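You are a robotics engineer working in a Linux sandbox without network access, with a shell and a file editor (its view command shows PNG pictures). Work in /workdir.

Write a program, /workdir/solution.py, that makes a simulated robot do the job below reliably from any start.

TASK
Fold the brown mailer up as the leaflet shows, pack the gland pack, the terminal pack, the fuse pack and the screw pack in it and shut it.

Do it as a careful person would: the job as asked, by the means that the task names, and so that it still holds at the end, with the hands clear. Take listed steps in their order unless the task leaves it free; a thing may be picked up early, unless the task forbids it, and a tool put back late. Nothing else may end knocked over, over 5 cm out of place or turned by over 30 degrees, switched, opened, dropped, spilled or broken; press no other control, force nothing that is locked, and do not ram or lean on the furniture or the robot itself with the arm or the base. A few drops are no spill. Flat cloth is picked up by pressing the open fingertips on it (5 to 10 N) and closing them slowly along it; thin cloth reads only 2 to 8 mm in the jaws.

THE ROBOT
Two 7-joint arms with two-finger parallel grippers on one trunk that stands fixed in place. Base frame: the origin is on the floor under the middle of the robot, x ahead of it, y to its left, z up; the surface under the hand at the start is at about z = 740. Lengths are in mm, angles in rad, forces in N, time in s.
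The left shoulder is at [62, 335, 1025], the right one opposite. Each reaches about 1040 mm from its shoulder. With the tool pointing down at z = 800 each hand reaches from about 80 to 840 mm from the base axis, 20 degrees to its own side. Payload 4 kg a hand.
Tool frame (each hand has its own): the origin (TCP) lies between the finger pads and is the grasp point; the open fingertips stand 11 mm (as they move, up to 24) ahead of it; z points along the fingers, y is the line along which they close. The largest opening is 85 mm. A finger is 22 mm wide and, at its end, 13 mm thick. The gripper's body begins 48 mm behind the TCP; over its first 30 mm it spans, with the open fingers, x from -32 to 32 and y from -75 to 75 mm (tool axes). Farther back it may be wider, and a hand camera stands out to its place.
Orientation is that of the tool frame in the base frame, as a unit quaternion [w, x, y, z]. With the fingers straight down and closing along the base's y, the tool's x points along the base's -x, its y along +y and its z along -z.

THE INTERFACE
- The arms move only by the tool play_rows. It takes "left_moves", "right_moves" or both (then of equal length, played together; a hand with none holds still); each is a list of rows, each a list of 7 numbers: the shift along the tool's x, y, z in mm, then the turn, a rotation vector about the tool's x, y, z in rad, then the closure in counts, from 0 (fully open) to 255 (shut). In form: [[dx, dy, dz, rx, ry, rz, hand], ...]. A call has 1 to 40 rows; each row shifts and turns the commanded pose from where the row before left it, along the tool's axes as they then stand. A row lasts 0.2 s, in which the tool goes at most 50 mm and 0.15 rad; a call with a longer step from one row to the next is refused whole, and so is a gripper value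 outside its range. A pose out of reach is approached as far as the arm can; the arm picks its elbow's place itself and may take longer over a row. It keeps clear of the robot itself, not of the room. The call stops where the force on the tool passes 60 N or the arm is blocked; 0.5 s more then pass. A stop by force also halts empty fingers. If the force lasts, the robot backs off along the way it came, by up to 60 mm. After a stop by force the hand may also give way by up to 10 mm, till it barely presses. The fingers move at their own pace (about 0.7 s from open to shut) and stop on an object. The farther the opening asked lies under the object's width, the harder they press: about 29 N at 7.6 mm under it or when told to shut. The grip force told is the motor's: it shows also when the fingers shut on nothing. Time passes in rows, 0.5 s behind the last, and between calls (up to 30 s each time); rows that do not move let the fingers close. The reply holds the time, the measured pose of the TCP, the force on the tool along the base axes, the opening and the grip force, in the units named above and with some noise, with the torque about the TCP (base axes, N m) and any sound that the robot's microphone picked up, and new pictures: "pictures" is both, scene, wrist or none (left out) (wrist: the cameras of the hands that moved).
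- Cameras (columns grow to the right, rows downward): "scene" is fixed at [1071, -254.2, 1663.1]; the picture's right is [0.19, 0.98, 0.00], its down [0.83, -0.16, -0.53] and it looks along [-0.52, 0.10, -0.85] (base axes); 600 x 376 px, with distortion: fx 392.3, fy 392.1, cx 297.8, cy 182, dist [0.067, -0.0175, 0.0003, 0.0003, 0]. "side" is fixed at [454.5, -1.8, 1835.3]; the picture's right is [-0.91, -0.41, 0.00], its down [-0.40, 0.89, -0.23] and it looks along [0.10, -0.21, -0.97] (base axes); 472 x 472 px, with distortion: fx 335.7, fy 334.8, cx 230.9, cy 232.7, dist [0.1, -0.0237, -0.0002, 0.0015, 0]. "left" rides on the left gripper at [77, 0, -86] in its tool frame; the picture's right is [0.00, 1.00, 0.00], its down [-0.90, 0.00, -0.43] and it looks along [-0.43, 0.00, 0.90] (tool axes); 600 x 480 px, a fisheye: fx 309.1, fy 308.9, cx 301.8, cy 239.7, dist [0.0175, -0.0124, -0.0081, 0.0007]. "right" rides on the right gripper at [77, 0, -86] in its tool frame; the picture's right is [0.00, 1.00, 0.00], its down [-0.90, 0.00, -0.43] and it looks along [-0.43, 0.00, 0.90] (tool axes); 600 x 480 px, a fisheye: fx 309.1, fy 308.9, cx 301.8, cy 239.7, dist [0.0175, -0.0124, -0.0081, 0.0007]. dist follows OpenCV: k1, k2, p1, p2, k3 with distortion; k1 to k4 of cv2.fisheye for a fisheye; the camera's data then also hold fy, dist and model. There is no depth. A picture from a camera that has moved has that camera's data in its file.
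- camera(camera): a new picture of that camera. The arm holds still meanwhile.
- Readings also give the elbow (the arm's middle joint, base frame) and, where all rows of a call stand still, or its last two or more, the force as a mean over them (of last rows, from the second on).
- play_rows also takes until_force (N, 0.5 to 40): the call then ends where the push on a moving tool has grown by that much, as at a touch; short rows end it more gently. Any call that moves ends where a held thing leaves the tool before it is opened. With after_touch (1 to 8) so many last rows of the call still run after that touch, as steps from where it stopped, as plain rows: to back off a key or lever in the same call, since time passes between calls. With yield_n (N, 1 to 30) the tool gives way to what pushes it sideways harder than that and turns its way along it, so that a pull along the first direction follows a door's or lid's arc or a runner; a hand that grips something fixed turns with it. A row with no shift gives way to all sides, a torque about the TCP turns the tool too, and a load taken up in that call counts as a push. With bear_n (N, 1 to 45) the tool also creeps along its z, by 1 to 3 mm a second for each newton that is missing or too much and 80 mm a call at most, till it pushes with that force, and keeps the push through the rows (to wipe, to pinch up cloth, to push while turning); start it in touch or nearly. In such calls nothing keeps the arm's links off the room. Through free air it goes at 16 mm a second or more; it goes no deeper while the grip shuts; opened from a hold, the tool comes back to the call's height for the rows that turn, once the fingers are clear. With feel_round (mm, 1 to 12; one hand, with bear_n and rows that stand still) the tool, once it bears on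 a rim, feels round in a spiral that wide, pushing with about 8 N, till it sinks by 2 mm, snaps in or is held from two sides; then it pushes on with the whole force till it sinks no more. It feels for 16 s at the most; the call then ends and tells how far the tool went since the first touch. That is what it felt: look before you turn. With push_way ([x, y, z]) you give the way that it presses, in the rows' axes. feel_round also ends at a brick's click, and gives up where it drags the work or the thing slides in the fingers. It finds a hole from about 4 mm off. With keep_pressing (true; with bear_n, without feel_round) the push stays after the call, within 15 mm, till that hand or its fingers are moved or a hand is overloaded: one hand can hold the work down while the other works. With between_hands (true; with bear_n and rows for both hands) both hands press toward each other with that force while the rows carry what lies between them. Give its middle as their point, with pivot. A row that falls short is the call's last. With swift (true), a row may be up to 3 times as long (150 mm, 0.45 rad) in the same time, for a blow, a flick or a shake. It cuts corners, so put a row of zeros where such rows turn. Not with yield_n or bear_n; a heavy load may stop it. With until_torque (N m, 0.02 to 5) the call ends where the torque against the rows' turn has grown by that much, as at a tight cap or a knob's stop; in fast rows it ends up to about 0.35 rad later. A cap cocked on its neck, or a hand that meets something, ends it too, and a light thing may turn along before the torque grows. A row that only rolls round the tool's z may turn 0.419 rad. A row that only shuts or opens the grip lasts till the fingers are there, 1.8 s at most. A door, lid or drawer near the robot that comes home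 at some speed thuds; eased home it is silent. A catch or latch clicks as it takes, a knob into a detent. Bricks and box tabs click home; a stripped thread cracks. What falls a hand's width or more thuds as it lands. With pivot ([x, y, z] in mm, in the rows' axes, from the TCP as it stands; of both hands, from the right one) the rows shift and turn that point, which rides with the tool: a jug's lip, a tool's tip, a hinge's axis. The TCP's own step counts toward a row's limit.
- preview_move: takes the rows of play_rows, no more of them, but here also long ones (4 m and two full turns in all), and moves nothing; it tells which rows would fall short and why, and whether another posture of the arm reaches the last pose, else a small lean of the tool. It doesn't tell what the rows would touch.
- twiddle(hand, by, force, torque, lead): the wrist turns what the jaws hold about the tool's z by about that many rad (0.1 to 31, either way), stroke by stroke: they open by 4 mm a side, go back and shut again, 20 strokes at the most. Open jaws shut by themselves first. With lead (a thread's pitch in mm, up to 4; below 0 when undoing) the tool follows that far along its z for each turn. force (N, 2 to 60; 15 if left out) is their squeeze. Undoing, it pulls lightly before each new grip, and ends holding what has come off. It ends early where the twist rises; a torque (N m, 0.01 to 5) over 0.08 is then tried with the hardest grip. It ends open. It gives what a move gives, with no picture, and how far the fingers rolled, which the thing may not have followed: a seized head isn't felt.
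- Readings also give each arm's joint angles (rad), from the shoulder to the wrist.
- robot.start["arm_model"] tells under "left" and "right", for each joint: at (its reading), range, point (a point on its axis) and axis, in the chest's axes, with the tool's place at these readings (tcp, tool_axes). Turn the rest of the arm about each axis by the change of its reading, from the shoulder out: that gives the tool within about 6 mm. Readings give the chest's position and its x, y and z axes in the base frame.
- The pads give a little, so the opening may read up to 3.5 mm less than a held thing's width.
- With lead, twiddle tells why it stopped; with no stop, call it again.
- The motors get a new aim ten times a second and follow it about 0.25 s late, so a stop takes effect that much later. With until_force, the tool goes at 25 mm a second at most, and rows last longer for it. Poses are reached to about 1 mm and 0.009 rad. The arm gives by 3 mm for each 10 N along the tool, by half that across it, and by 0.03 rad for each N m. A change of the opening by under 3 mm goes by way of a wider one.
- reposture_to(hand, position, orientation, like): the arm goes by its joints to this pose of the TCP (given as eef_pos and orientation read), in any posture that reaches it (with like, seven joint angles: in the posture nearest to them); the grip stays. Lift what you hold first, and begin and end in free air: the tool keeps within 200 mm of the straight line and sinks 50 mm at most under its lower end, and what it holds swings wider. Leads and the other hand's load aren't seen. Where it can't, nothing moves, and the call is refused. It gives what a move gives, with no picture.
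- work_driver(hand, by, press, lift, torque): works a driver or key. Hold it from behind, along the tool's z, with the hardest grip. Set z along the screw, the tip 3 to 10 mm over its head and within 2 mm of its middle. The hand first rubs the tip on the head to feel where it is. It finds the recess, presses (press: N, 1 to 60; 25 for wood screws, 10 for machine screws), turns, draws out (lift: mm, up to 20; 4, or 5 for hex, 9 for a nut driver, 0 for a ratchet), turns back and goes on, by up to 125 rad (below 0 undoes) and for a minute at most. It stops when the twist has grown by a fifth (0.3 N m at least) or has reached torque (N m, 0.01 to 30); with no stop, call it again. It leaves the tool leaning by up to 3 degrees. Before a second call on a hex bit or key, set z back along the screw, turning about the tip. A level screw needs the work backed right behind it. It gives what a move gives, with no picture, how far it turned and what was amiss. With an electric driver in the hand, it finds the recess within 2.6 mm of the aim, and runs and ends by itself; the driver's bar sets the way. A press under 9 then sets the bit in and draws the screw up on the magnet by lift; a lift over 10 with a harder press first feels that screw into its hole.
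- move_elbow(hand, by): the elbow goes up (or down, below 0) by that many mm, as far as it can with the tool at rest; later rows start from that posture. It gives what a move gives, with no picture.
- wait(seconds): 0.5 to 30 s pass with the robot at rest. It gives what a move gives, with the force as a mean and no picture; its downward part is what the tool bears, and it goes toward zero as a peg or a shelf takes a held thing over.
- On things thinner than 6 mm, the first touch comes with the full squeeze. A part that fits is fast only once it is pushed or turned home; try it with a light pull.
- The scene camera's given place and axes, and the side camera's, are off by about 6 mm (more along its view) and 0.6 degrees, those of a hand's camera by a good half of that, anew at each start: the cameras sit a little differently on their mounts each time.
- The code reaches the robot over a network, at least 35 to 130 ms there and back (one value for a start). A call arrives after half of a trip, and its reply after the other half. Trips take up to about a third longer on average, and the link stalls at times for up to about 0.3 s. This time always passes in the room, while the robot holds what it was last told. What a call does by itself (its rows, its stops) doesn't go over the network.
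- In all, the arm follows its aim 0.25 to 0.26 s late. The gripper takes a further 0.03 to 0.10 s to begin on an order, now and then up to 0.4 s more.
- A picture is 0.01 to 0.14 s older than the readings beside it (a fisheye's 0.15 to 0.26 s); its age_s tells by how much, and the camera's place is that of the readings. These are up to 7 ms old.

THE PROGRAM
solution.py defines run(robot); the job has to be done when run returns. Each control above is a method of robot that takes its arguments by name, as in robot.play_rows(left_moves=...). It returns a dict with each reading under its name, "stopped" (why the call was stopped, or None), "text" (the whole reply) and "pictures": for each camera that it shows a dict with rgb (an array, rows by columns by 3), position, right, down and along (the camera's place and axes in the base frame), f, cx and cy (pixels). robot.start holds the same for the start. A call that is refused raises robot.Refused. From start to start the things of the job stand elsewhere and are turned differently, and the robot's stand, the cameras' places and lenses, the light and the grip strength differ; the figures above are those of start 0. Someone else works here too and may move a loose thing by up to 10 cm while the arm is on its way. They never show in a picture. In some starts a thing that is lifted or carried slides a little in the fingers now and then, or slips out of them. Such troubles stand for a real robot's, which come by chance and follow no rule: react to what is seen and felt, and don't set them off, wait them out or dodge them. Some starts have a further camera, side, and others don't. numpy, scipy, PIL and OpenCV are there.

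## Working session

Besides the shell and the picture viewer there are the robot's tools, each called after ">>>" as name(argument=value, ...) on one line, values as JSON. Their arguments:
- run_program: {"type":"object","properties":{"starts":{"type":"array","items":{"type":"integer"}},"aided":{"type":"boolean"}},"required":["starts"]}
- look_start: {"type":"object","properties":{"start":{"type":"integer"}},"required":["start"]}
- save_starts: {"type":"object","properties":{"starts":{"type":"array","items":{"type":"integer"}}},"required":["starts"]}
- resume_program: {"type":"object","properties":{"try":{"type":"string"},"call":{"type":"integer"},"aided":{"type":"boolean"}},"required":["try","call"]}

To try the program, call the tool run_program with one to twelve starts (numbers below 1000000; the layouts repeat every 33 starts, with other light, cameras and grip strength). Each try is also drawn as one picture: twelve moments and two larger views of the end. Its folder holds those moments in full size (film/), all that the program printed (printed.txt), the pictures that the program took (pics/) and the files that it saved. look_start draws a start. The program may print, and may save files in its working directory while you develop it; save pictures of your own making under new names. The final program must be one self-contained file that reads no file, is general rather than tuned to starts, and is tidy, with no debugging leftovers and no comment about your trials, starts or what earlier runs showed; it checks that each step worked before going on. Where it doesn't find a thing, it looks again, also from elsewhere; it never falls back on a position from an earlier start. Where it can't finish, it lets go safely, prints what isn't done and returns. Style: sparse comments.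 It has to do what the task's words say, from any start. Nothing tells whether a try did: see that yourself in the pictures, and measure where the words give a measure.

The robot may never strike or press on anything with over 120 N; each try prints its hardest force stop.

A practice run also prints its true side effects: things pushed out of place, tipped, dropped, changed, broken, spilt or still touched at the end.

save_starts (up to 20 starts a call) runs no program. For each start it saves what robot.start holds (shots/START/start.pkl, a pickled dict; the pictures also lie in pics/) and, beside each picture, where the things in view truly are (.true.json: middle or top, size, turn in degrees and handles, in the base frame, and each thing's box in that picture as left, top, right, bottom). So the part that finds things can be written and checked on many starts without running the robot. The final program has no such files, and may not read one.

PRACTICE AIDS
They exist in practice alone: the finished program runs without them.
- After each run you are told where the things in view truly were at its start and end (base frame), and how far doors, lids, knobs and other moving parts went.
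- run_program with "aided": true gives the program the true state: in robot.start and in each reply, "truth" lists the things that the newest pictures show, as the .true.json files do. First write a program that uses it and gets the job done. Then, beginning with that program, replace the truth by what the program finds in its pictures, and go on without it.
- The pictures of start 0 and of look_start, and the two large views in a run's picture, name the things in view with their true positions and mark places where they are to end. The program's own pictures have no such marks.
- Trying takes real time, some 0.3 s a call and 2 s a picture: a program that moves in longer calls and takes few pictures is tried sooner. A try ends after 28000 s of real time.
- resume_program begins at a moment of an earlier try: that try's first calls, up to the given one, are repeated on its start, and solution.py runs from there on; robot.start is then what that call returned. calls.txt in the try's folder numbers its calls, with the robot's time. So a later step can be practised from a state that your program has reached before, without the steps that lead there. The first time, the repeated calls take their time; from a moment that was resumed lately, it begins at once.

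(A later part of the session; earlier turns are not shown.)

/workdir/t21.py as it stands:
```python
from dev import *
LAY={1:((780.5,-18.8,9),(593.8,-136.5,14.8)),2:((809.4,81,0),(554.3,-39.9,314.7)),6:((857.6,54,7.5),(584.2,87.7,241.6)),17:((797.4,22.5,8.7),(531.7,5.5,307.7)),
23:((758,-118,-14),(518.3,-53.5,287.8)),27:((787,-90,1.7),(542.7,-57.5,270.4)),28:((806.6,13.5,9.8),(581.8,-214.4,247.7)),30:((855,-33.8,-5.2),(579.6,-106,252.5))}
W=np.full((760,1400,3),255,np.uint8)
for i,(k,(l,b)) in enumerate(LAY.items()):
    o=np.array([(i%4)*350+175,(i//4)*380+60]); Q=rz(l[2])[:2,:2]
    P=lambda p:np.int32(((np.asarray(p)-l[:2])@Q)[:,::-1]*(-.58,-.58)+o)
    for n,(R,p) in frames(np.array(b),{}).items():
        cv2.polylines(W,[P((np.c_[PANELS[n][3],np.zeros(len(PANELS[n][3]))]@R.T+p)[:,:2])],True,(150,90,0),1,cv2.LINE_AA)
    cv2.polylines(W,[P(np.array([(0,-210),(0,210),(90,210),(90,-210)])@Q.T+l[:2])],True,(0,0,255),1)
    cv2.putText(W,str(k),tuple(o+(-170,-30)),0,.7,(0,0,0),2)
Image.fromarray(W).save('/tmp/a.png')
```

```bash
cd /workdir; for s in 68 83; do echo == $s; f=$(find runs/087_start$s -name log.txt); sed -n '/^-- free/,/^-- home/p' $f | cut -c1-170 | grep -v "^ROOM\|^SPOT"; done; python3 t21.py; ls lm; cat e_wig.py | head -60
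```

```text
== 68
-- free
DEPTH 10 (812.4 90.0 -0.2) (554.0 -42.0 316.0)
SEE survey t18 (548.2 -39.9 314.3) err (0.2 2.1 -0.7) n1164 res1.30 u(0.3 0.3 0.1)  | true lBE=1 lOW=1
DEPTH 9 (812.4 90.0 -0.2) (548.2 -39.9 314.3)
LEVER (812.4 90.0 -0.2) depth 9 from -78 to 43 score 487 1 (557.1 -107.7) (811.7 -108.0) 125
SEE glance t28 (553.5 -40.7 315.7) err (4.5 -1.7 -0.3) n582 res1.37 u(0.3 0.4 0.1)  | true lFE=1 lOW=1
held t34 B=2 | 549,-38,741 y-44 t0 | (55.9 -53.2 5.0) (-10.5 1.3 28.4) | (-212.0 -235.7 216.7) (0.1 0.1 0.1)
push 15 at -2 t39.3 (-5.8 -0.9 2.9) (-6.3 8.3 38.3) (565.5 -115.5 768.3) ([553.0, -41.0, 741.0], -43.0)
push 22 at 6 t41.2 (-17.0 -2.4 7.3) (0.9 4.2 37.8) (569.7 -116.1 768.2) ([558.0, -42.0, 741.0], -43.0)
push 27 at 14 t43.0 (-22.9 -2.7 8.2) (6.7 2.7 37.5) (574.0 -116.2 767.9) ([562.0, -42.0, 741.0], -42.0)
push 32 at 37 t44.9 (-21.1 -2.4 7.6) (10.1 1.9 38.1) (576.1 -116.6 768.1) ([565.0, -42.0, 741.0], -43.0)
AGAIN stopped in row 5 (left hand): the force on the tool passed its limit at 60 N (the readings are from after the stop); the commanded pose is now the measured one t46 
DEPTH 1 (828.4 133.5 5.2) (584.0 -42.0 324.0)
SEE survey t66 (580.6 -40.9 322.1) err (1.6 -2.9 0.1) n1204 res1.75 u(0.3 0.3 0.1)  | true lLW=1
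DEPTH 4 (828.4 133.5 5.2) (580.6 -40.9 322.1)
LEVER (828.4 133.5 5.2) depth 4 from -88 to 29 score 480 1 (509.6 -94.6) (846.3 -63.7) 125
SEE glance t75 (580.0 -33.8 322.3) err (1.0 -4.8 0.3) n523 res2.25 u(0.5 0.5 0.2)  | true 
held t81  | 581,-26,742 y-36 t0 | (-19.1 -96.0 5.2) (-8.9 1.8 30.5) | (-138.4 -245.2 218.3) (-0.4 -0.0 -0.1)
push 15 at 11 t85.7 (0.5 0.2 -0.4) (-6.8 7.9 39.2) (510.4 -93.0 768.3) ([580.0, -26.0, 742.0], -36.0)
push 22 at 46 t87.6 (0.2 0.4 -0.3) (-6.6 7.8 39.3) (510.4 -93.0 768.3) ([580.0, -26.0, 742.0], -36.0)
push 27 at 82 t89.4 (0.4 0.2 -0.3) (-6.6 8.0 39.8) (510.4 -93.0 768.3) ([580.0, -26.0, 742.0], -36.0)
push 32 at 118 t91.3 (0.4 0.2 -0.3) (-6.8 7.9 39.5) (510.4 -93.0 768.3) ([580.0, -26.0, 742.0], -36.0)
pushed t91  | 580,-26,742 y-36 t0 | (-18.8 -96.0 5.2) (-10.2 2.1 39.5) | (-312.0 224.3 46.3) (-0.1 0.4 -0.3)
DEPTH -3 (825.9 165.0 6.2) (578.0 -24.0 324.0)
SEE survey t110 (579.2 -24.9 324.2) err (-0.8 1.1 0.2) n1468 res0.17 u(0.2 0.2 0.1)  | true 
DEPTH -3 (825.9 165.0 6.2) (579.2 -24.9 324.2)
LEVER (825.9 165.0 6.2) depth -3 from -94 to 23 score 351 -1 (425.5 127.9) (808.4 326.1) 125
SEE glance t120 (579.9 -25.3 324.1) err (-0.1 0.7 0.1) n702 res0.23 u(0.3 0.2 0.1)  | true 
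held t127  | 580,-26,742 y-36 t0 | (-385.7 462.0 218.3) (-0.0 0.1 0.1) | (222.8 30.9 4.8) (0.2 -9.5 31.2)
push 15 at 13 t132.0 (0.3 -0.3 -0.5) (-7.7 -10.2 40.8) (423.4 128.3 767.9) ([580.0, -26.0, 742.0], -36.0)
push 22 at 48 t133.9 (-0.1 -0.3 0.3) (-7.6 -10.4 40.9) (423.5 128.3 767.9) ([580.0, -26.0, 742.0], -36.0)
push 27 at 57 t135.7 (-21.2 0.5 6.6) (-6.9 -10.0 40.0) (423.4 128.3 767.9) ([580.0, -26.0, 742.0], -36.0)
push 32 at 58 t137.6 (-36.9 -0.6 10.6) (-6.5 -9.4 39.2) (423.4 128.3 767.9) ([580.0, -26.0, 742.0], -36.0)
push 36 at 58 t139.4 (-41.0 -0.8 11.7) (-6.4 -9.4 39.3) (423.4 128.4 767.9) ([580.0, -26.0, 742.0], -36.0)
push 40 at 58 t141.3 (-45.1 -1.9 12.9) (-6.0 -9.3 38.8) (423.4 128.4 767.9) ([580.0, -26.0, 742.0], -36.0)
push 40 at 58 t143.2 (-45.3 -2.1 12.9) (-6.1 -9.3 39.1) (423.4 128.4 767.9) ([580.0, -26.0, 742.0], -36.0)
push 40 at 58 t145.1 (-46.0 -1.9 13.0) (-6.3 -8.8 39.2) (423.4 128.4 768.0) ([580.0, -26.0, 742.0], -36.0)
push 40 at 58 t146.9 (-46.2 -1.1 13.3) (-6.0 -9.1 38.9) (423.4 128.5 768.0) ([580.0, -26.0, 742.0], -36.0)
push 40 at 58 t148.8 (-45.9 -1.2 13.2) (-5.8 -9.0 39.2) (423.4 128.5 768.0) ([580.0, -26.0, 742.0], -36.0)
push 40 at 58 t150.6 (-46.3 -1.2 13.3) (-6.0 -9.0 38.9) (423.4 128.5 768.0) ([580.0, -26.0, 742.0], -36.0)
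push 40 at 58 t152.5 (-46.2 -1.0 13.3) (-6.3 -8.7 38.7) (423.4 128.6 768.0) ([580.0, -26.0, 742.0], -36.0)
push 40 at 58 t154.3 (-46.2 -1.1 13.1) (-5.9 -8.9 39.0) (423.4 128.6 768.0) ([580.0, -26.0, 742.0], -36.0)
pushed t154  | 580,-26,742 y-36 t0 | (2.8 472.2 38.9) (-36.8 -28.0 13.1) | (223.1 31.3 4.9) (-0.5 -10.7 39.0)
DEPTH -6 (835.0 187.5 -2.3) (578.0 -24.0 324.0)
SEE survey t176 (579.1 -24.6 324.2) err (-0.9 1.4 0.2) n1456 res0.17 u(0.2 0.2 0.1)  | true 
DEPTH -5 (835.0 187.5 -2.3) (579.1 -24.6 324.2)
DEPTH -5 (835.0 187.5 -2.3) (579.1 -24.6 324.2)
-- home
== 83
-- free
DEPTH 36 (797.0 18.8 5.0) (536.0 6.0 308.0)
SEE survey t18 (533.0 5.7 307.3) err (0.0 -0.3 0.3) n1131 res0.44 u(0.2 0.2 0.1)  | true L=2
DEPTH 34 (797.0 18.8 5.0) (533.0 5.7 307.3)
LEVER (797.0 18.8 5.0) depth 35 from 3 to 175 score 608 1 (544.6 -162.8) (814.3 -178.5) 125
SEE glance t27 (516.8 11.4 307.7) err (-0.2 0.4 -0.3) n711 res0.74 u(0.3 0.3 0.1)  | true rLW=2
held t32 rLW=2 | 512,11,742 y-52 t0 | (144.2 -102.0 4.7) (-10.6 -0.6 27.8) | (-360.8 -251.5 217.9) (-0.0 -0.3 0.1)
push 15 at 6 t37.8 (-3.0 -0.1 0.8) (-6.5 7.5 37.2) (532.3 -162.9 768.0) ([513.0, 8.0, 742.0], -51.0)
push 22 at 15 t39.5 (-16.9 -1.1 6.0) (1.3 2.9 36.9) (538.0 -164.5 768.0) ([517.0, 6.0, 742.0], -50.0)
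push 27 at 23 t41.3 (-23.4 -0.8 7.8) (6.4 0.6 37.7) (542.1 -164.9 767.8) ([521.0, 6.0, 743.0], -50.0)
push 32 at 30 t43.1 (-28.5 -0.9 8.9) (11.4 -1.1 37.7) (545.7 -164.8 768.2) ([524.0, 6.0, 742.0], -50.0)
push 36 at 37 t44.9 (-32.9 -0.6 9.6) (15.5 -1.8 38.0) (548.9 -164.8 767.9) ([528.0, 6.0, 742.0], -50.0)
push 40 at 45 t46.7 (-36.4 -0.8 9.9) (18.7 -2.4 38.0) (552.0 -163.9 767.9) ([532.0, 6.0, 742.0], -50.0)
push 40 at 51 t48.4 (-37.0 -0.3 9.4) (19.6 -2.4 38.3) (552.2 -163.5 767.9) ([535.0, 6.0, 742.0], -50.0)
push 40 at 57 t50.2 (-36.8 -0.4 9.3) (19.7 -1.9 38.4) (552.4 -163.2 768.0) ([538.0, 7.0, 742.0], -50.0)
push 40 at 72 t52.0 (-33.3 0.5 6.3) (19.4 -1.7 38.5) (552.5 -163.2 768.0) ([541.0, 7.0, 742.0], -51.0)
push 40 at 87 t53.8 (-32.4 0.3 5.4) (19.5 -1.5 38.5) (552.6 -163.1 768.0) ([544.0, 7.0, 742.0], -52.0)
push 40 at 103 t55.5 (-32.4 -0.4 6.0) (19.6 -1.8 38.5) (552.6 -163.0 768.0) ([546.0, 7.0, 743.0], -52.0)
push 40 at 142 t57.3 (-17.4 -0.2 2.9) (17.8 -0.7 39.7) (550.5 -163.2 768.1) ([545.0, 7.0, 742.0], -52.0)
pushed t57  | 545,7,742 y-52 t0 | (160.8 -86.0 4.9) (11.4 13.6 39.7) | (-412.2 217.0 44.5) (10.4 -13.9 2.9)
DEPTH 31 (827.5 30.0 16.2) (542.0 6.0 308.0)
SEE survey t80 (544.6 8.3 307.1) err (-0.4 -0.7 0.1) n1455 res0.74 u(0.2 0.2 0.1)  | true 
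DEPTH 35 (827.5 30.0 16.2) (544.6 8.3 307.1)
LEVER (827.5 30.0 16.2) depth 36 from 70 to 202 score 488 1 (555.5 -160.3) (882.7 -160.1) 125
SEE glance t89 (545.0 8.9 307.2) err (0.0 -0.1 0.2) n716 res0.85 u(0.3 0.3 0.1)  | true 
held t94  | 546,8,742 y-52 t0 | (143.9 -104.0 4.8) (-10.5 -1.3 28.7) | (-331.2 -257.3 217.6) (-0.1 -0.0 -0.2)
push 15 at 11 t99.8 (0.4 0.3 -0.3) (-8.9 9.4 38.9) (554.8 -164.9 768.1) ([546.0, 7.0, 742.0], -52.0)
push 22 at 31 t101.5 (-8.7 -0.7 2.8) (-3.9 5.5 37.1) (560.4 -167.2 768.0) ([551.0, 4.0, 742.0], -52.0)
push 27 at 44 t103.3 (-20.0 -1.5 6.0) (4.2 1.8 37.5) (565.0 -167.6 768.1) ([555.0, 4.0, 742.0], -52.0)
push 32 at 57 t105.1 (-24.9 -1.3 7.1) (9.4 0.5 37.7) (569.6 -167.3 768.1) ([560.0, 4.0, 742.0], -52.0)
push 36 at 70 t106.9 (-29.4 -1.5 7.6) (13.7 -0.4 37.8) (572.9 -167.3 768.0) ([565.0, 4.0, 742.0], -52.0)
push 40 at 82 t108.7 (-33.6 -1.8 8.7) (17.3 -1.1 37.8) (575.9 -166.7 768.0) ([569.0, 4.0, 744.0], -52.0)
push 40 at 96 t110.4 (-33.8 -1.7 9.9) (19.2 -1.4 37.9) (576.8 -166.3 768.0) ([574.0, 5.0, 746.0], -53.0)
push 40 at 112 t112.2 (-32.4 -2.3 10.4) (19.2 -0.8 38.5) (577.1 -165.9 768.0) ([579.0, 5.0, 748.0], -53.0)
pushed t112 F=2 rFE=2 rOW=2 | 579,5,748 y-53 t3 | (161.1 -85.8 4.8) (12.3 14.9 38.5) | (-401.4 259.9 45.4) (17.8 -27.2 10.4)
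DEPTH 27 (884.0 26.2 24.5) (578.0 0.0 308.0)
SEE survey t133 (581.7 -1.3 307.9) err (-1.3 0.7 -0.1) n1440 res0.79 u(0.2 0.2 0.1)  | true 
DEPTH 29 (884.0 26.2 24.5) (581.7 -1.3 307.9)
LEVER (884.0 26.2 24.5) depth 29 from 77 to 224 score 393 1 (546.3 -125.2) (943.7 -104.8) 66
SEE glance t142 (583.9 -6.1 308.8) err (-1.1 -0.1 -0.2) n747 res0.66 u(0.3 0.3 0.1)  | true 
held t148 lFE=1 | 589,-10,742 y-51 t0 | (82.7 -112.8 5.1) (-7.8 0.2 27.2) | (-242.3 -253.2 217.1) (-0.2 -0.0 -0.1)
push 15 at 8 t153.2 (0.3 0.2 -0.2) (-0.2 5.2 39.5) (557.2 -137.7 768.1) ([605.0, -16.0, 742.0], -56.0)
push 22 at 18 t155.0 (-14.7 -2.9 3.1) (3.0 3.6 38.4) (560.8 -138.1 768.2) ([609.0, -16.0, 742.0], -56.0)
push 27 at 28 t156.8 (-22.5 -3.7 5.9) (8.6 1.9 38.8) (564.3 -137.7 768.4) ([613.0, -16.0, 743.0], -56.0)
push 32 at 38 t158.5 (-27.2 -4.0 6.9) (11.8 1.9 38.9) (567.3 -137.4 768.2) ([618.0, -15.0, 742.0], -56.0)
push 36 at 51 t160.3 (-30.0 -4.0 7.6) (14.1 1.7 38.9) (568.7 -136.9 768.4) ([625.0, -14.0, 742.0], -56.0)
push 40 at 68 t162.1 (-32.2 -3.7 8.9) (16.2 1.9 39.7) (570.3 -136.0 768.5) ([635.0, -13.0, 743.0], -56.0)
pushed t162  | 635,-13,743 y-56 t1 | (95.0 -97.9 5.3) (8.7 13.9 39.7) | (-340.3 279.5 37.5) (17.3 -27.4 8.9)
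DEPTH 21 (949.9 -2.2 24.2) (632.0 -12.0 304.0)
SEE survey t183 (635.2 -13.3 303.7) err (-0.8 -1.3 -0.3) n1444 res0.50 u(0.2 0.2 0.1)  | true 
DEPTH 24 (949.9 -2.2 24.2) (635.2 -13.3 303.7)
LEVER (949.9 -2.2 24.2) depth 24 from 79 to 223 score 288 1 (580.9 -86.9) (979.4 -67.9) 25
SEE glance t192 (635.5 -13.0 303.9) err (-0.5 -1.0 -0.1) n779 res0.51 u(0.2 0.3 0.1)  | true 
held t198 lFE=1 rFE=1 | 640,-14,742 y-55 t0 | (39.1 -93.7 5.1) (-7.3 -0.0 28.9) | (-198.9 -249.5 216.4) (-0.3 0.0 -0.1)
AGAIN stopped in row 6 (left hand): the force on the tool passed its limit at 60 N (the readings are from after the stop); the commanded pose is now the measured one t204
DEPTH 20 (957.6 6.0 25.5) (644.0 -24.0 308.0)
SEE survey t226 (645.3 -24.8 306.3) err (-0.7 -0.8 -0.7) n1450 res0.48 u(0.2 0.2 0.1)  | true lOW=-1
DEPTH 21 (957.6 6.0 25.5) (645.3 -24.8 306.3)
TROUBLE in free the sheet is stuck fast under the leaflet
at t226 lOW=-1 | 646,-24,743 y-53 t1 | (-212.8 50.3 216.4) (-0.1 -0.0 -0.3) | (-94.4 -173.9 214.9) (-0.1 -0.1 0.1)
[0.428, 0.559, 0.229, 1.318, -0.129, 1.279, -1.676] [0.38, 0.541, 0.232, 1.353, -0.127, 1.258, -1.623]
a.py
b.py
c.py
model.py
def wiggle(self, strokes=10):
    arms=self.arms
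    def wrist(side, points, azimuth, length):
        return np.linalg.norm(points + length * np.transpose(cs(azimuth)) - SHOULDER[HAND[side]][:2], axis=-1)
    def plan():
        rim=self.on_leaflet(outline(self.place)); rim=rim[(abs(rim[:,1])<215)]; rim=rim[rim[:,0]>min(0,rim[:,0].max()-6)]
        mid=np.average(rim[:,1],weights=np.maximum(rim[:,0],1)); heading=self.leaflet[2]; Q=rz(heading)[:2,:2]
        C=self.leaflet[:2]+Q[:,1]*mid; holds=spread(self.place,{},HOLDS,HOLDS)[:,:2]; d,t=((holds-C)@Q).T
        side=1 if C[1]-0.3*(C[0]-62)*np.tan(np.radians(heading))<0 else -1
        cost=abs(t-side*10)+abs(d+290)*0.5+1000*(d>-245)+1000*(wrist(side,holds,heading+side*45,85)>705)
        return side,holds[cost.argmin()],C,mid,heading
    side,hold,C,mid,heading=plan(); holder,pusher=HAND[side],HAND[-side]
    way,left=rz(heading)[:,0],rz(heading)[:,1]
    def holding(height, force=(0, 0, 0)):
        R = tool(heading + side * 50, 16, heading + side * 45)
        return np.r_[hold, TABLE + height] - R @ (11, 0, TIP) + arms.give(holder, np.array(force), R), R, SHUT
    def pushing(t, by, height=28):
        R = tool(heading + side * 25, 56, heading + 180 + side * 30)
        return np.r_[C, TABLE + height] + by * way + t * left - R[:, 2] * TIP, R, SHUT
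    arms.move({holder: [holding(110)], pusher: [(np.array([540.0, C[1] - side * 250, 980]), tool(0), OPEN)]}, hold=1)
    x, y, yaw = self.place
    self.glance(*HANDS)
    hold, C = (self.place[:2] + rz(self.place[2] - yaw)[:2, :2] @ (point - (x, y)) for point in (hold, C))
    arms.go(holder, holding(15))
    arms.go(holder, holding(4, (0, 0, -10)), step=10)
    arms.bear(holder, 43, (0, 0, -1), 5, keep_pressing=True); log('WIG',side,I(hold),I(C),'mid %.0f'%mid)
    arms.go(pusher, pushing(-side*60, -60, 110))
    off={1:55,-1:55}; end=-side; back=-25
    for k in range(strokes):
        t=np.clip(mid+end*off[end],-200,200)-mid
        arms.go(pusher, pushing(t, back))
        first=None; trace=[]; moved=0; force=0
        for want in (10,10,16,22,27,32,36,36,36,36,36):
            arms.bear(pusher, want, way + (0, 0, 0.1), 3)
            force=-arms.force(pusher)@way; at=way@(arms.pose(pusher)[0]-pushing(t,0)[0]); gone=at-way@(arms.pose(holder)[0]-holding(3)[0])
            if first is None and force>5: first=gone-0.08*force
            trace.append('%.0f@%.1f'%(force,gone))
            moved=0 if first is None else gone-first-0.08*force
            if moved>(off[end]+10)*(0.14 if k==0 else 0.28): break
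        m=truth(arms.last); log('k%d t%.0f'%(k,t),' '.join(trace),'|',m and (m['centre'],m['yaw']),I(arms.force(holder)))
        off[end]+=25 if moved<5 else -15 if force<27 else 0; off[end]=max(off[end],15)
        back=(at-force*0.25)-2.2*moved-30; arms.go(pusher, pushing(t, min(back,at-45))); end=-end
    self.let_go()
def wig(j):
    for _ in range(2):
        if j.caught(): j.attempt(wiggle,j); j.survey()
    j.caught()
def first(j): j.unwind(); j.survey()
STAGES=[('free',first),('wig',wig)]
```

View /tmp/a.png

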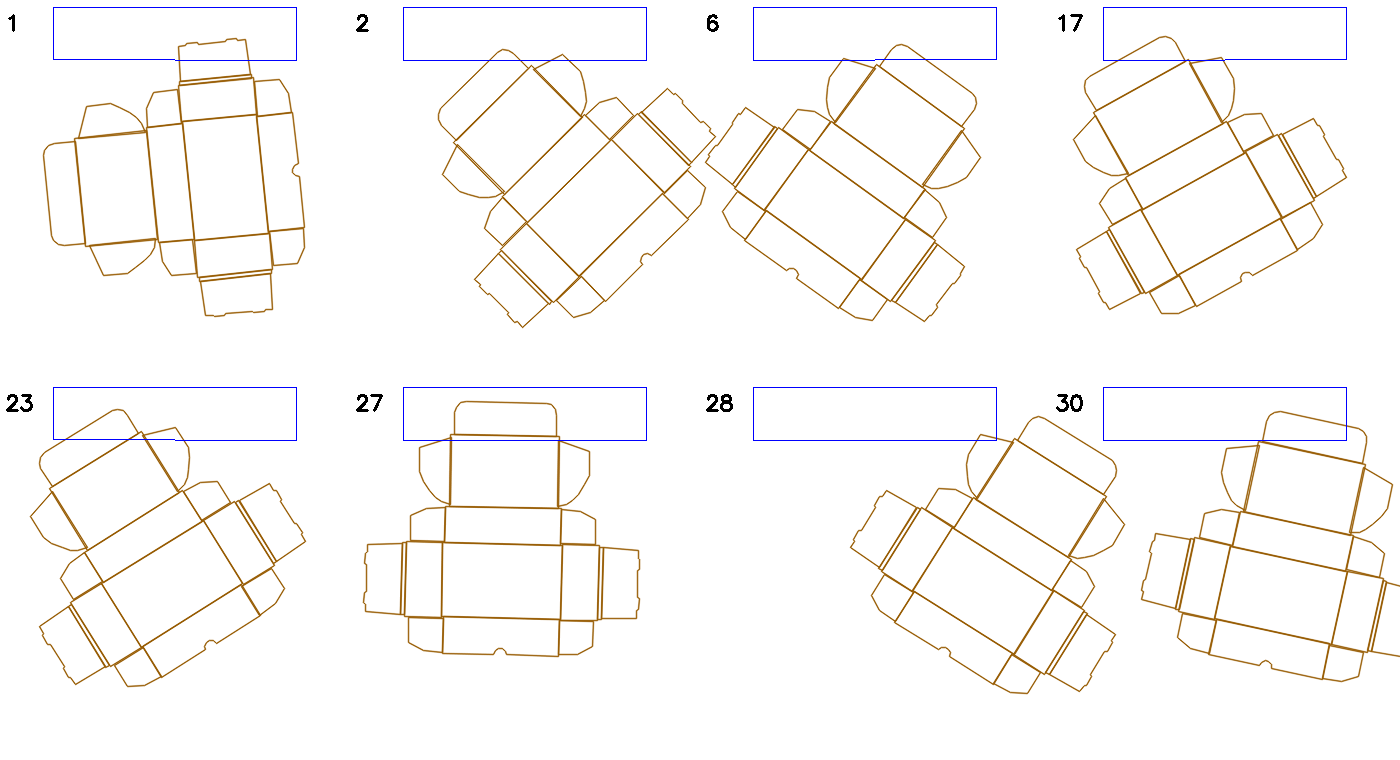

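```bash
cd /workdir && for s in 1 6; do echo == $s; f=$(find runs/085_start$s -name log.txt); cut -c1-220 $f | grep -v "^ROOM\|^SPOT"; done; for s in 6 28; do echo == 077 $s; f=$(find runs/077_start$s -name log.txt); cut -c1-150 $f | grep  "^DEPTH\|^LEVER\|AGAIN"; done; cat lm/model.py | head -70
```

```text
== 1
-- free
DEPTH 39 (779.6 -17.2 9.5) (596.0 -138.0 16.0)
SEE survey t21 (594.0 -136.7 14.8) err (5.0 0.3 -0.2) n1290 res0.43 u(0.3 0.2 0.1)  | true 
-- wig
DEPTH 37 (779.6 -17.2 9.5) (594.0 -136.7 14.8)
SEE glance t28 (594.7 -138.7 15.6) err (2.7 -0.7 0.6) n786 res0.96 u(0.4 0.3 0.1)  | true rOW=1
WIG 1 (509.1 -130.5) (791.7 -88.4) mid -73
AGAIN stopped in row 3 (left hand): the force on the tool passed its limit at 60 N (the readings are from after the stop); the commanded pose is now the measured one t41 rOW=1 | 602,-142,742 y15 t0 | (-77.1 18.1 6.0) (1.
DEPTH 55 (791.5 -24.8 3.8) (614.0 -150.0 16.0)
SEE survey t62 (616.1 -147.6 16.8) err (5.1 0.4 -0.2) n1314 res0.46 u(0.3 0.2 0.1)  | true 
DEPTH 57 (791.5 -24.8 3.8) (616.1 -147.6 16.8)
SEE glance t70 (616.2 -150.6 17.8) err (3.2 -0.6 0.8) n803 res1.00 u(0.4 0.3 0.1)  | true 
WIG 1 (516.3 -91.3) (795.5 -96.6) mid -72
k0 t-55 -0@-12.2 -0@-0.4 4@10.5 14@12.8 19@14.7 26@16.2 31@17.1 34@17.8 35@18.0 36@18.5 36@19.2 | ([646.0, -152.0, 743.0], 22.0) (20.7 -3.8 40.6)
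k1 t55 -0@-11.4 -1@1.4 11@5.5 18@9.6 21@15.1 30@17.6 24@32.1 | ([643.0, -148.0, 743.0], 23.0) (15.0 0.5 43.2)
k2 t-80 0@-49.1 -0@-36.7 -0@-18.5 -1@0.6 -0@17.8 7@32.2 10@49.0 11@66.8 | ([640.0, -149.0, 742.0], 23.0) (10.4 1.0 43.4)
k3 t40 -0@-25.5 -0@-13.5 -0@5.7 2@20.2 19@24.3 23@30.9 26@40.2 | ([644.0, -147.0, 742.0], 24.0) (13.2 0.3 42.5)
AGAIN stopped in row 3 (left hand): the force on the tool passed its limit at 60 N (the readings are from after the stop); the commanded pose is now the measured one t141  | 642,-146,742 y26 t0 | (-70.4 69.5 6.1) (8.4 -1
DEPTH 39 (801.6 5.2 27.5) (656.0 -144.0 28.0)
SEE survey t164 (659.8 -142.9 28.2) err (4.8 0.1 0.2) n1320 res0.44 u(0.2 0.2 0.1)  | true 
DEPTH 43 (801.6 5.2 27.5) (659.8 -142.9 28.2)
== 6
-- free
DEPTH 21 (860.6 54.8 6.2) (584.0 96.0 240.0)
SEE survey t20 (583.9 87.5 241.7) err (3.9 -1.5 -0.3) n1217 res0.81 u(0.2 0.2 0.1)  | true rBE=1 rLW=1
-- wig
DEPTH 23 (860.6 54.8 6.2) (583.9 87.5 241.7)
SEE glance t28 (577.3 84.7 243.6) err (5.3 0.7 -0.4) n828 res1.01 u(0.3 0.4 0.1)  | true rBE=1 rLW=1
WIG 1 (576.8 -6.3) (861.7 14.5) mid -47
k0 t-55 0@-18.6 -0@-6.1 9@-2.5 15@0.9 19@4.1 24@9.0 | ([586.0, 79.0, 742.0], -114.0) (9.4 0.9 41.0)
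AGAIN stopped in row 3 (left hand): the force on the tool passed its limit at 60 N (the readings are from after the stop); the commanded pose is now the measured one t56 T=2 rLW=1 | 590,81,742 y-116 t0 | (86.8 54.0 5.8) 
DEPTH 47 (893.5 46.5 -8.0) (632.0 108.0 244.0)
SEE survey t76 (633.8 106.8 243.4) err (-0.2 0.8 0.4) n1284 res1.38 u(0.2 0.3 0.1)  | true 
DEPTH 49 (893.5 46.5 -8.0) (633.8 106.8 243.4)
SEE glance t83 (633.4 107.7 243.6) err (-0.6 1.7 0.6) n745 res1.39 u(0.3 0.3 0.1)  | true rLW=1
WIG -1 (596.6 44.7) (889.1 16.9) mid -32
AGAIN stopped in row 3 (right hand): the force on the tool passed its limit at 60 N (the readings are from after the stop); the commanded pose is now the measured one t100 T=2 | 646,107,742 y-119 t1 | (-101.7 299.0 37.2)
DEPTH 46 (921.6 33.8 -12.8) (668.0 120.0 236.0)
SEE survey t121 (662.7 119.1 237.5) err (-2.3 0.1 0.5) n1296 res1.31 u(0.3 0.2 0.1)  | true 
DEPTH 42 (921.6 33.8 -12.8) (662.7 119.1 237.5)
== 077 6
DEPTH 23 (857.6 54.0 7.5) (584.0 96.0 240.0)
DEPTH 25 (857.6 54.0 7.5) (584.2 87.7 241.6)
LEVER (857.6 54.0 7.5) depth 26 from -92 to 56 score 527 -1 (512.3 173.2) (831.8 250.3) 125
DEPTH 39 (867.6 61.5 -5.2) (596.0 96.0 244.0)
DEPTH 35 (867.6 61.5 -5.2) (592.3 95.4 243.1)
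LEVER (867.6 61.5 -5.2) depth 35 from -139 to -5 score 426 -1 (514.0 171.0) (885.5 258.7) 125
AGAIN stopped in row 1 (right hand): the force on the tool passed its limit at 60 N (the readings are from after the stop); the commanded pose is now 
DEPTH 35 (896.0 71.2 -13.8) (626.0 138.0 236.0)
DEPTH 37 (896.0 71.2 -13.8) (627.6 139.0 236.0)
DEPTH 37 (896.0 71.2 -13.8) (627.6 139.0 236.0)
== 077 28
DEPTH 10 (806.6 13.5 9.8) (584.0 -216.0 248.0)
DEPTH 8 (806.6 13.5 9.8) (581.8 -214.4 247.7)
LEVER (806.6 13.5 9.8) depth 9 from -225 to -175 score 392 -1 (535.8 -57.9) (791.3 102.2) 125
DEPTH 18 (871.5 5.2 -8.5) (596.0 -210.0 248.0)
DEPTH 16 (871.5 5.2 -8.5) (594.4 -212.9 248.7)
LEVER (871.5 5.2 -8.5) depth 24 from -224 to -161 score 451 -1 (633.6 -8.1) (876.8 40.9) 125
DEPTH 115 (931.5 -45.0 -31.2) (620.0 -204.0 248.0)
DEPTH 113 (931.5 -45.0 -31.2) (618.4 -206.3 249.0)
DEPTH 113 (931.5 -45.0 -31.2) (618.4 -206.3 249.0)
import sys; sys.path.insert(0,'/workdir')
from dev import *
import mujoco
LAY={2:((806,82,0),(541,-36,310)),6:((875,70,2),(611,115,234)),17:((815,15,8),(562,-2,307)),1:((765,-20,10),(579,-134,13)),27:((790,-90,2),(547,-57,270)),28:((803,5,10),(580,-213,248)),30:((852,-34,-5),(580,-104,253)),23:((752,-120,-14),(520,-58,289))}
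def build(lay,mesh='all',tau=.005,imp='.95 .99 .001',dt=.002,multi='enable',imprat=10,noslip=0,arm=1e-5,tb=3,tf=3,z0=0,mass=.8,up=0,cone='elliptic'):
    l,b=LAY[lay]; assets=[]
    def body(name):
        par,pt,(du,dv),o=PANELS[name]; nm=str(name).replace(' ','').replace("'",'').replace('(','').replace(')','').replace(',','_')
        o=np.array(o,float); hull=cv2.convexHull(np.float32(o))[:,0]; area=cv2.contourArea(hull)*1e-6
        rect=name in('base','back','lid') or name[0] in('outer','top') or mesh=='few' and name[0]!='wing'
        if rect and mesh!='every':
            lo,hi=o.min(0),o.max(0); g='<geom name="%s" type="box" pos="%f %f .0015" size="%f %f .0015" mass="%f" class="card"/>'%(nm,*(lo+hi)/2e3,*(hi-lo)/2e3,area*.45)
        else:
            assets.append('<mesh name="%s" vertex="%s"/>'%(nm,' '.join('%f %f %f'%(x/1e3,y/1e3,z) for x,y in hull for z in(0,.003)))); g='<geom name="%s" type="mesh" mesh="%s" mass="%f" class="card"/>'%(nm,nm,area*.45)
        j='<freejoint/>' if par is None else '<joint name="%s" pos="%f %f .0015" axis="%f %f 0" stiffness="%f" damping=".002" armature="%g"/>'%(nm,pt[0]/1e3,pt[1]/1e3,dv,-du,1.3*np.ptp(o@(dv,du))/200,arm)
        at='pos="%f %f %f" euler="0 0 %f"'%(b[0]/1e3,b[1]/1e3,up/1e3,b[2]) if par is None else ''
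        return '<body name="%s" %s>%s%s%s</body>'%(nm,at,j,g,''.join(body(n) for n,p in PANELS.items() if p[0]==name))
    sheet=body('base'); c,s=cs(55); L=.32
    xml=f'''<mujoco><option timestep="{dt}" cone="{cone}" impratio="{imprat}" noslip_iterations="{noslip}" integrator="implicitfast"><flag multiccd="{multi}"/></option>
<default><geom solref="{tau} 1" solimp="{imp}" friction=".3"/><default class="card"><geom contype="2" conaffinity="1" friction=".4" priority="1"/></default></default><asset>{''.join(assets)}</asset>
<worldbody><geom name="table" type="plane" size="2 2 .1"/>{sheet}
<body name="leaf" pos="{l[0]/1e3} {l[1]/1e3} 0" euler="0 0 {l[2]}"><freejoint/><geom name="plate" type="box" pos=".095 0 {tb/2e3}" size=".095 .21 {tb/2e3}" mass="{mass*.6}"/>
<geom name="face" type="box" pos="{L/2*c+tf/2e3*s} 0 {L/2*s+tf/2e3*c+z0/1e3}" euler="0 -55 0" size="{L/2} .21 {tf/2e3}" mass="{mass*.4}"/></body></worldbody></mujoco>'''
    m=mujoco.MjModel.from_xml_string(xml); return m,mujoco.MjData(m)
def pose(d,n):
    b=d.body(n); R=b.xmat.reshape(3,3); return np.r_[b.xpos*1e3,np.degrees(np.arctan2(R[1,0],R[0,0]))]
def contacts(m,d):
    out={}
    for i,c in enumerate(d.contact):
        n=m.geom(c.geom1).name,m.geom(c.geom2).name
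        if 'table' in n: continue
        f=np.zeros(6); mujoco.mj_contactForce(m,d,i,f); out.setdefault('/'.join(n),[]).append('%.0fN@%.1f z%.1f'%(f[0],c.dist*1e3,c.frame[2]))
    return out
def depth(d):
    l,b=pose(d,'leaf'),pose(d,'base'); r=(outline(b[[0,1,3]])-l[:2])@rz(l[3])[:2,:2]; r=r[abs(r[:,1])<210]; return r[:,0].max() if len(r) else -99
if __name__=='__main__':
  for kw in (dict(),dict(mesh='few'),dict(mesh='every',multi='disable')):
    print(kw)
    for lay in LAY:
        m,d=build(lay,**kw); mujoco.mj_forward(m,d); d0=depth(d); mujoco.mj_step(m,d,1000); a=pose(d,'base'); mujoco.mj_step(m,d,2500)
        print(lay,'depth %.0f>%.0f'%(d0,depth(d)),'z %.1f leaf z %.1f'%(a[2],pose(d,'leaf')[2]),'drift',(pose(d,'base')-a)[[0,1,3]]/5,{k:v[:3] for k,v in contacts(m,d).items()})
```

```bash
cd /workdir && ls && wc -l src/*.py
```

```text
cam.py
dev.py
e1.py
e_main.py
e_stand.py
e_wig.py
final_080.py
fitc.py
geo.py
kin.py
lib.py
lib0.py
lm
mk.py
mkfinal.py
pics
runs
sheet.py
shots
solution.py
src
src_059
src_067
src_070
src_071
src_072
src_073pre
src_075
src_079
src_084
start0
t10.py
t11.py
t12.py
t13.py
t14.py
t15.py
t16.py
t17.py
t18.py
t19.py
t2.py
t20.py
t21.py
t22.py
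t23.py
t24.py
t3.py
t4.py
t5.py
t6.py
t7.py
t8.py
t9.py
tr.py
v
  152 src/a_core.py
  319 src/b_see.py
  330 src/c_fold.py
   94 src/d_pack.py
  471 src/e_job.py
   73 src/z_dev.py
 1439 total
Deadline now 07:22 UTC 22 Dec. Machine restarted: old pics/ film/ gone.
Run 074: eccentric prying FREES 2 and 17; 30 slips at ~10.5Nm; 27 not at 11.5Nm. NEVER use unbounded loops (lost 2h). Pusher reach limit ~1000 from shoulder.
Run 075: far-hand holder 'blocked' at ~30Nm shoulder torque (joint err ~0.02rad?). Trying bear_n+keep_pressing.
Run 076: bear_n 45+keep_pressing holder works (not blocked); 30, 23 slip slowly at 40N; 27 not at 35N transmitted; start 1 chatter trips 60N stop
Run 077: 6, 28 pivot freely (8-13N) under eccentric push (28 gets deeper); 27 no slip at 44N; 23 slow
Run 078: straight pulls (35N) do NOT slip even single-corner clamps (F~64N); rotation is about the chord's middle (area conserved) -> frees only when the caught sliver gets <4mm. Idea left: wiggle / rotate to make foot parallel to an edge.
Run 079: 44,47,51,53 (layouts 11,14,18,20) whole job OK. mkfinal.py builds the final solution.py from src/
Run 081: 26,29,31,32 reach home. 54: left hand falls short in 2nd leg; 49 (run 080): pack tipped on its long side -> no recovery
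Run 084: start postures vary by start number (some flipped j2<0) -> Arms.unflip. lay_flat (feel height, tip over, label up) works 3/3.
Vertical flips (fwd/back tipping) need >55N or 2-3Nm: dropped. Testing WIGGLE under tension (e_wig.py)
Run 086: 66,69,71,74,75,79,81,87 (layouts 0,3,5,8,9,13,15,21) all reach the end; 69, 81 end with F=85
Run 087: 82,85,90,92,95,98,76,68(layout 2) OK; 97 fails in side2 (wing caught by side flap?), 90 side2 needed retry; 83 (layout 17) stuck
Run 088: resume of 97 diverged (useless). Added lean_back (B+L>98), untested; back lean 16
```

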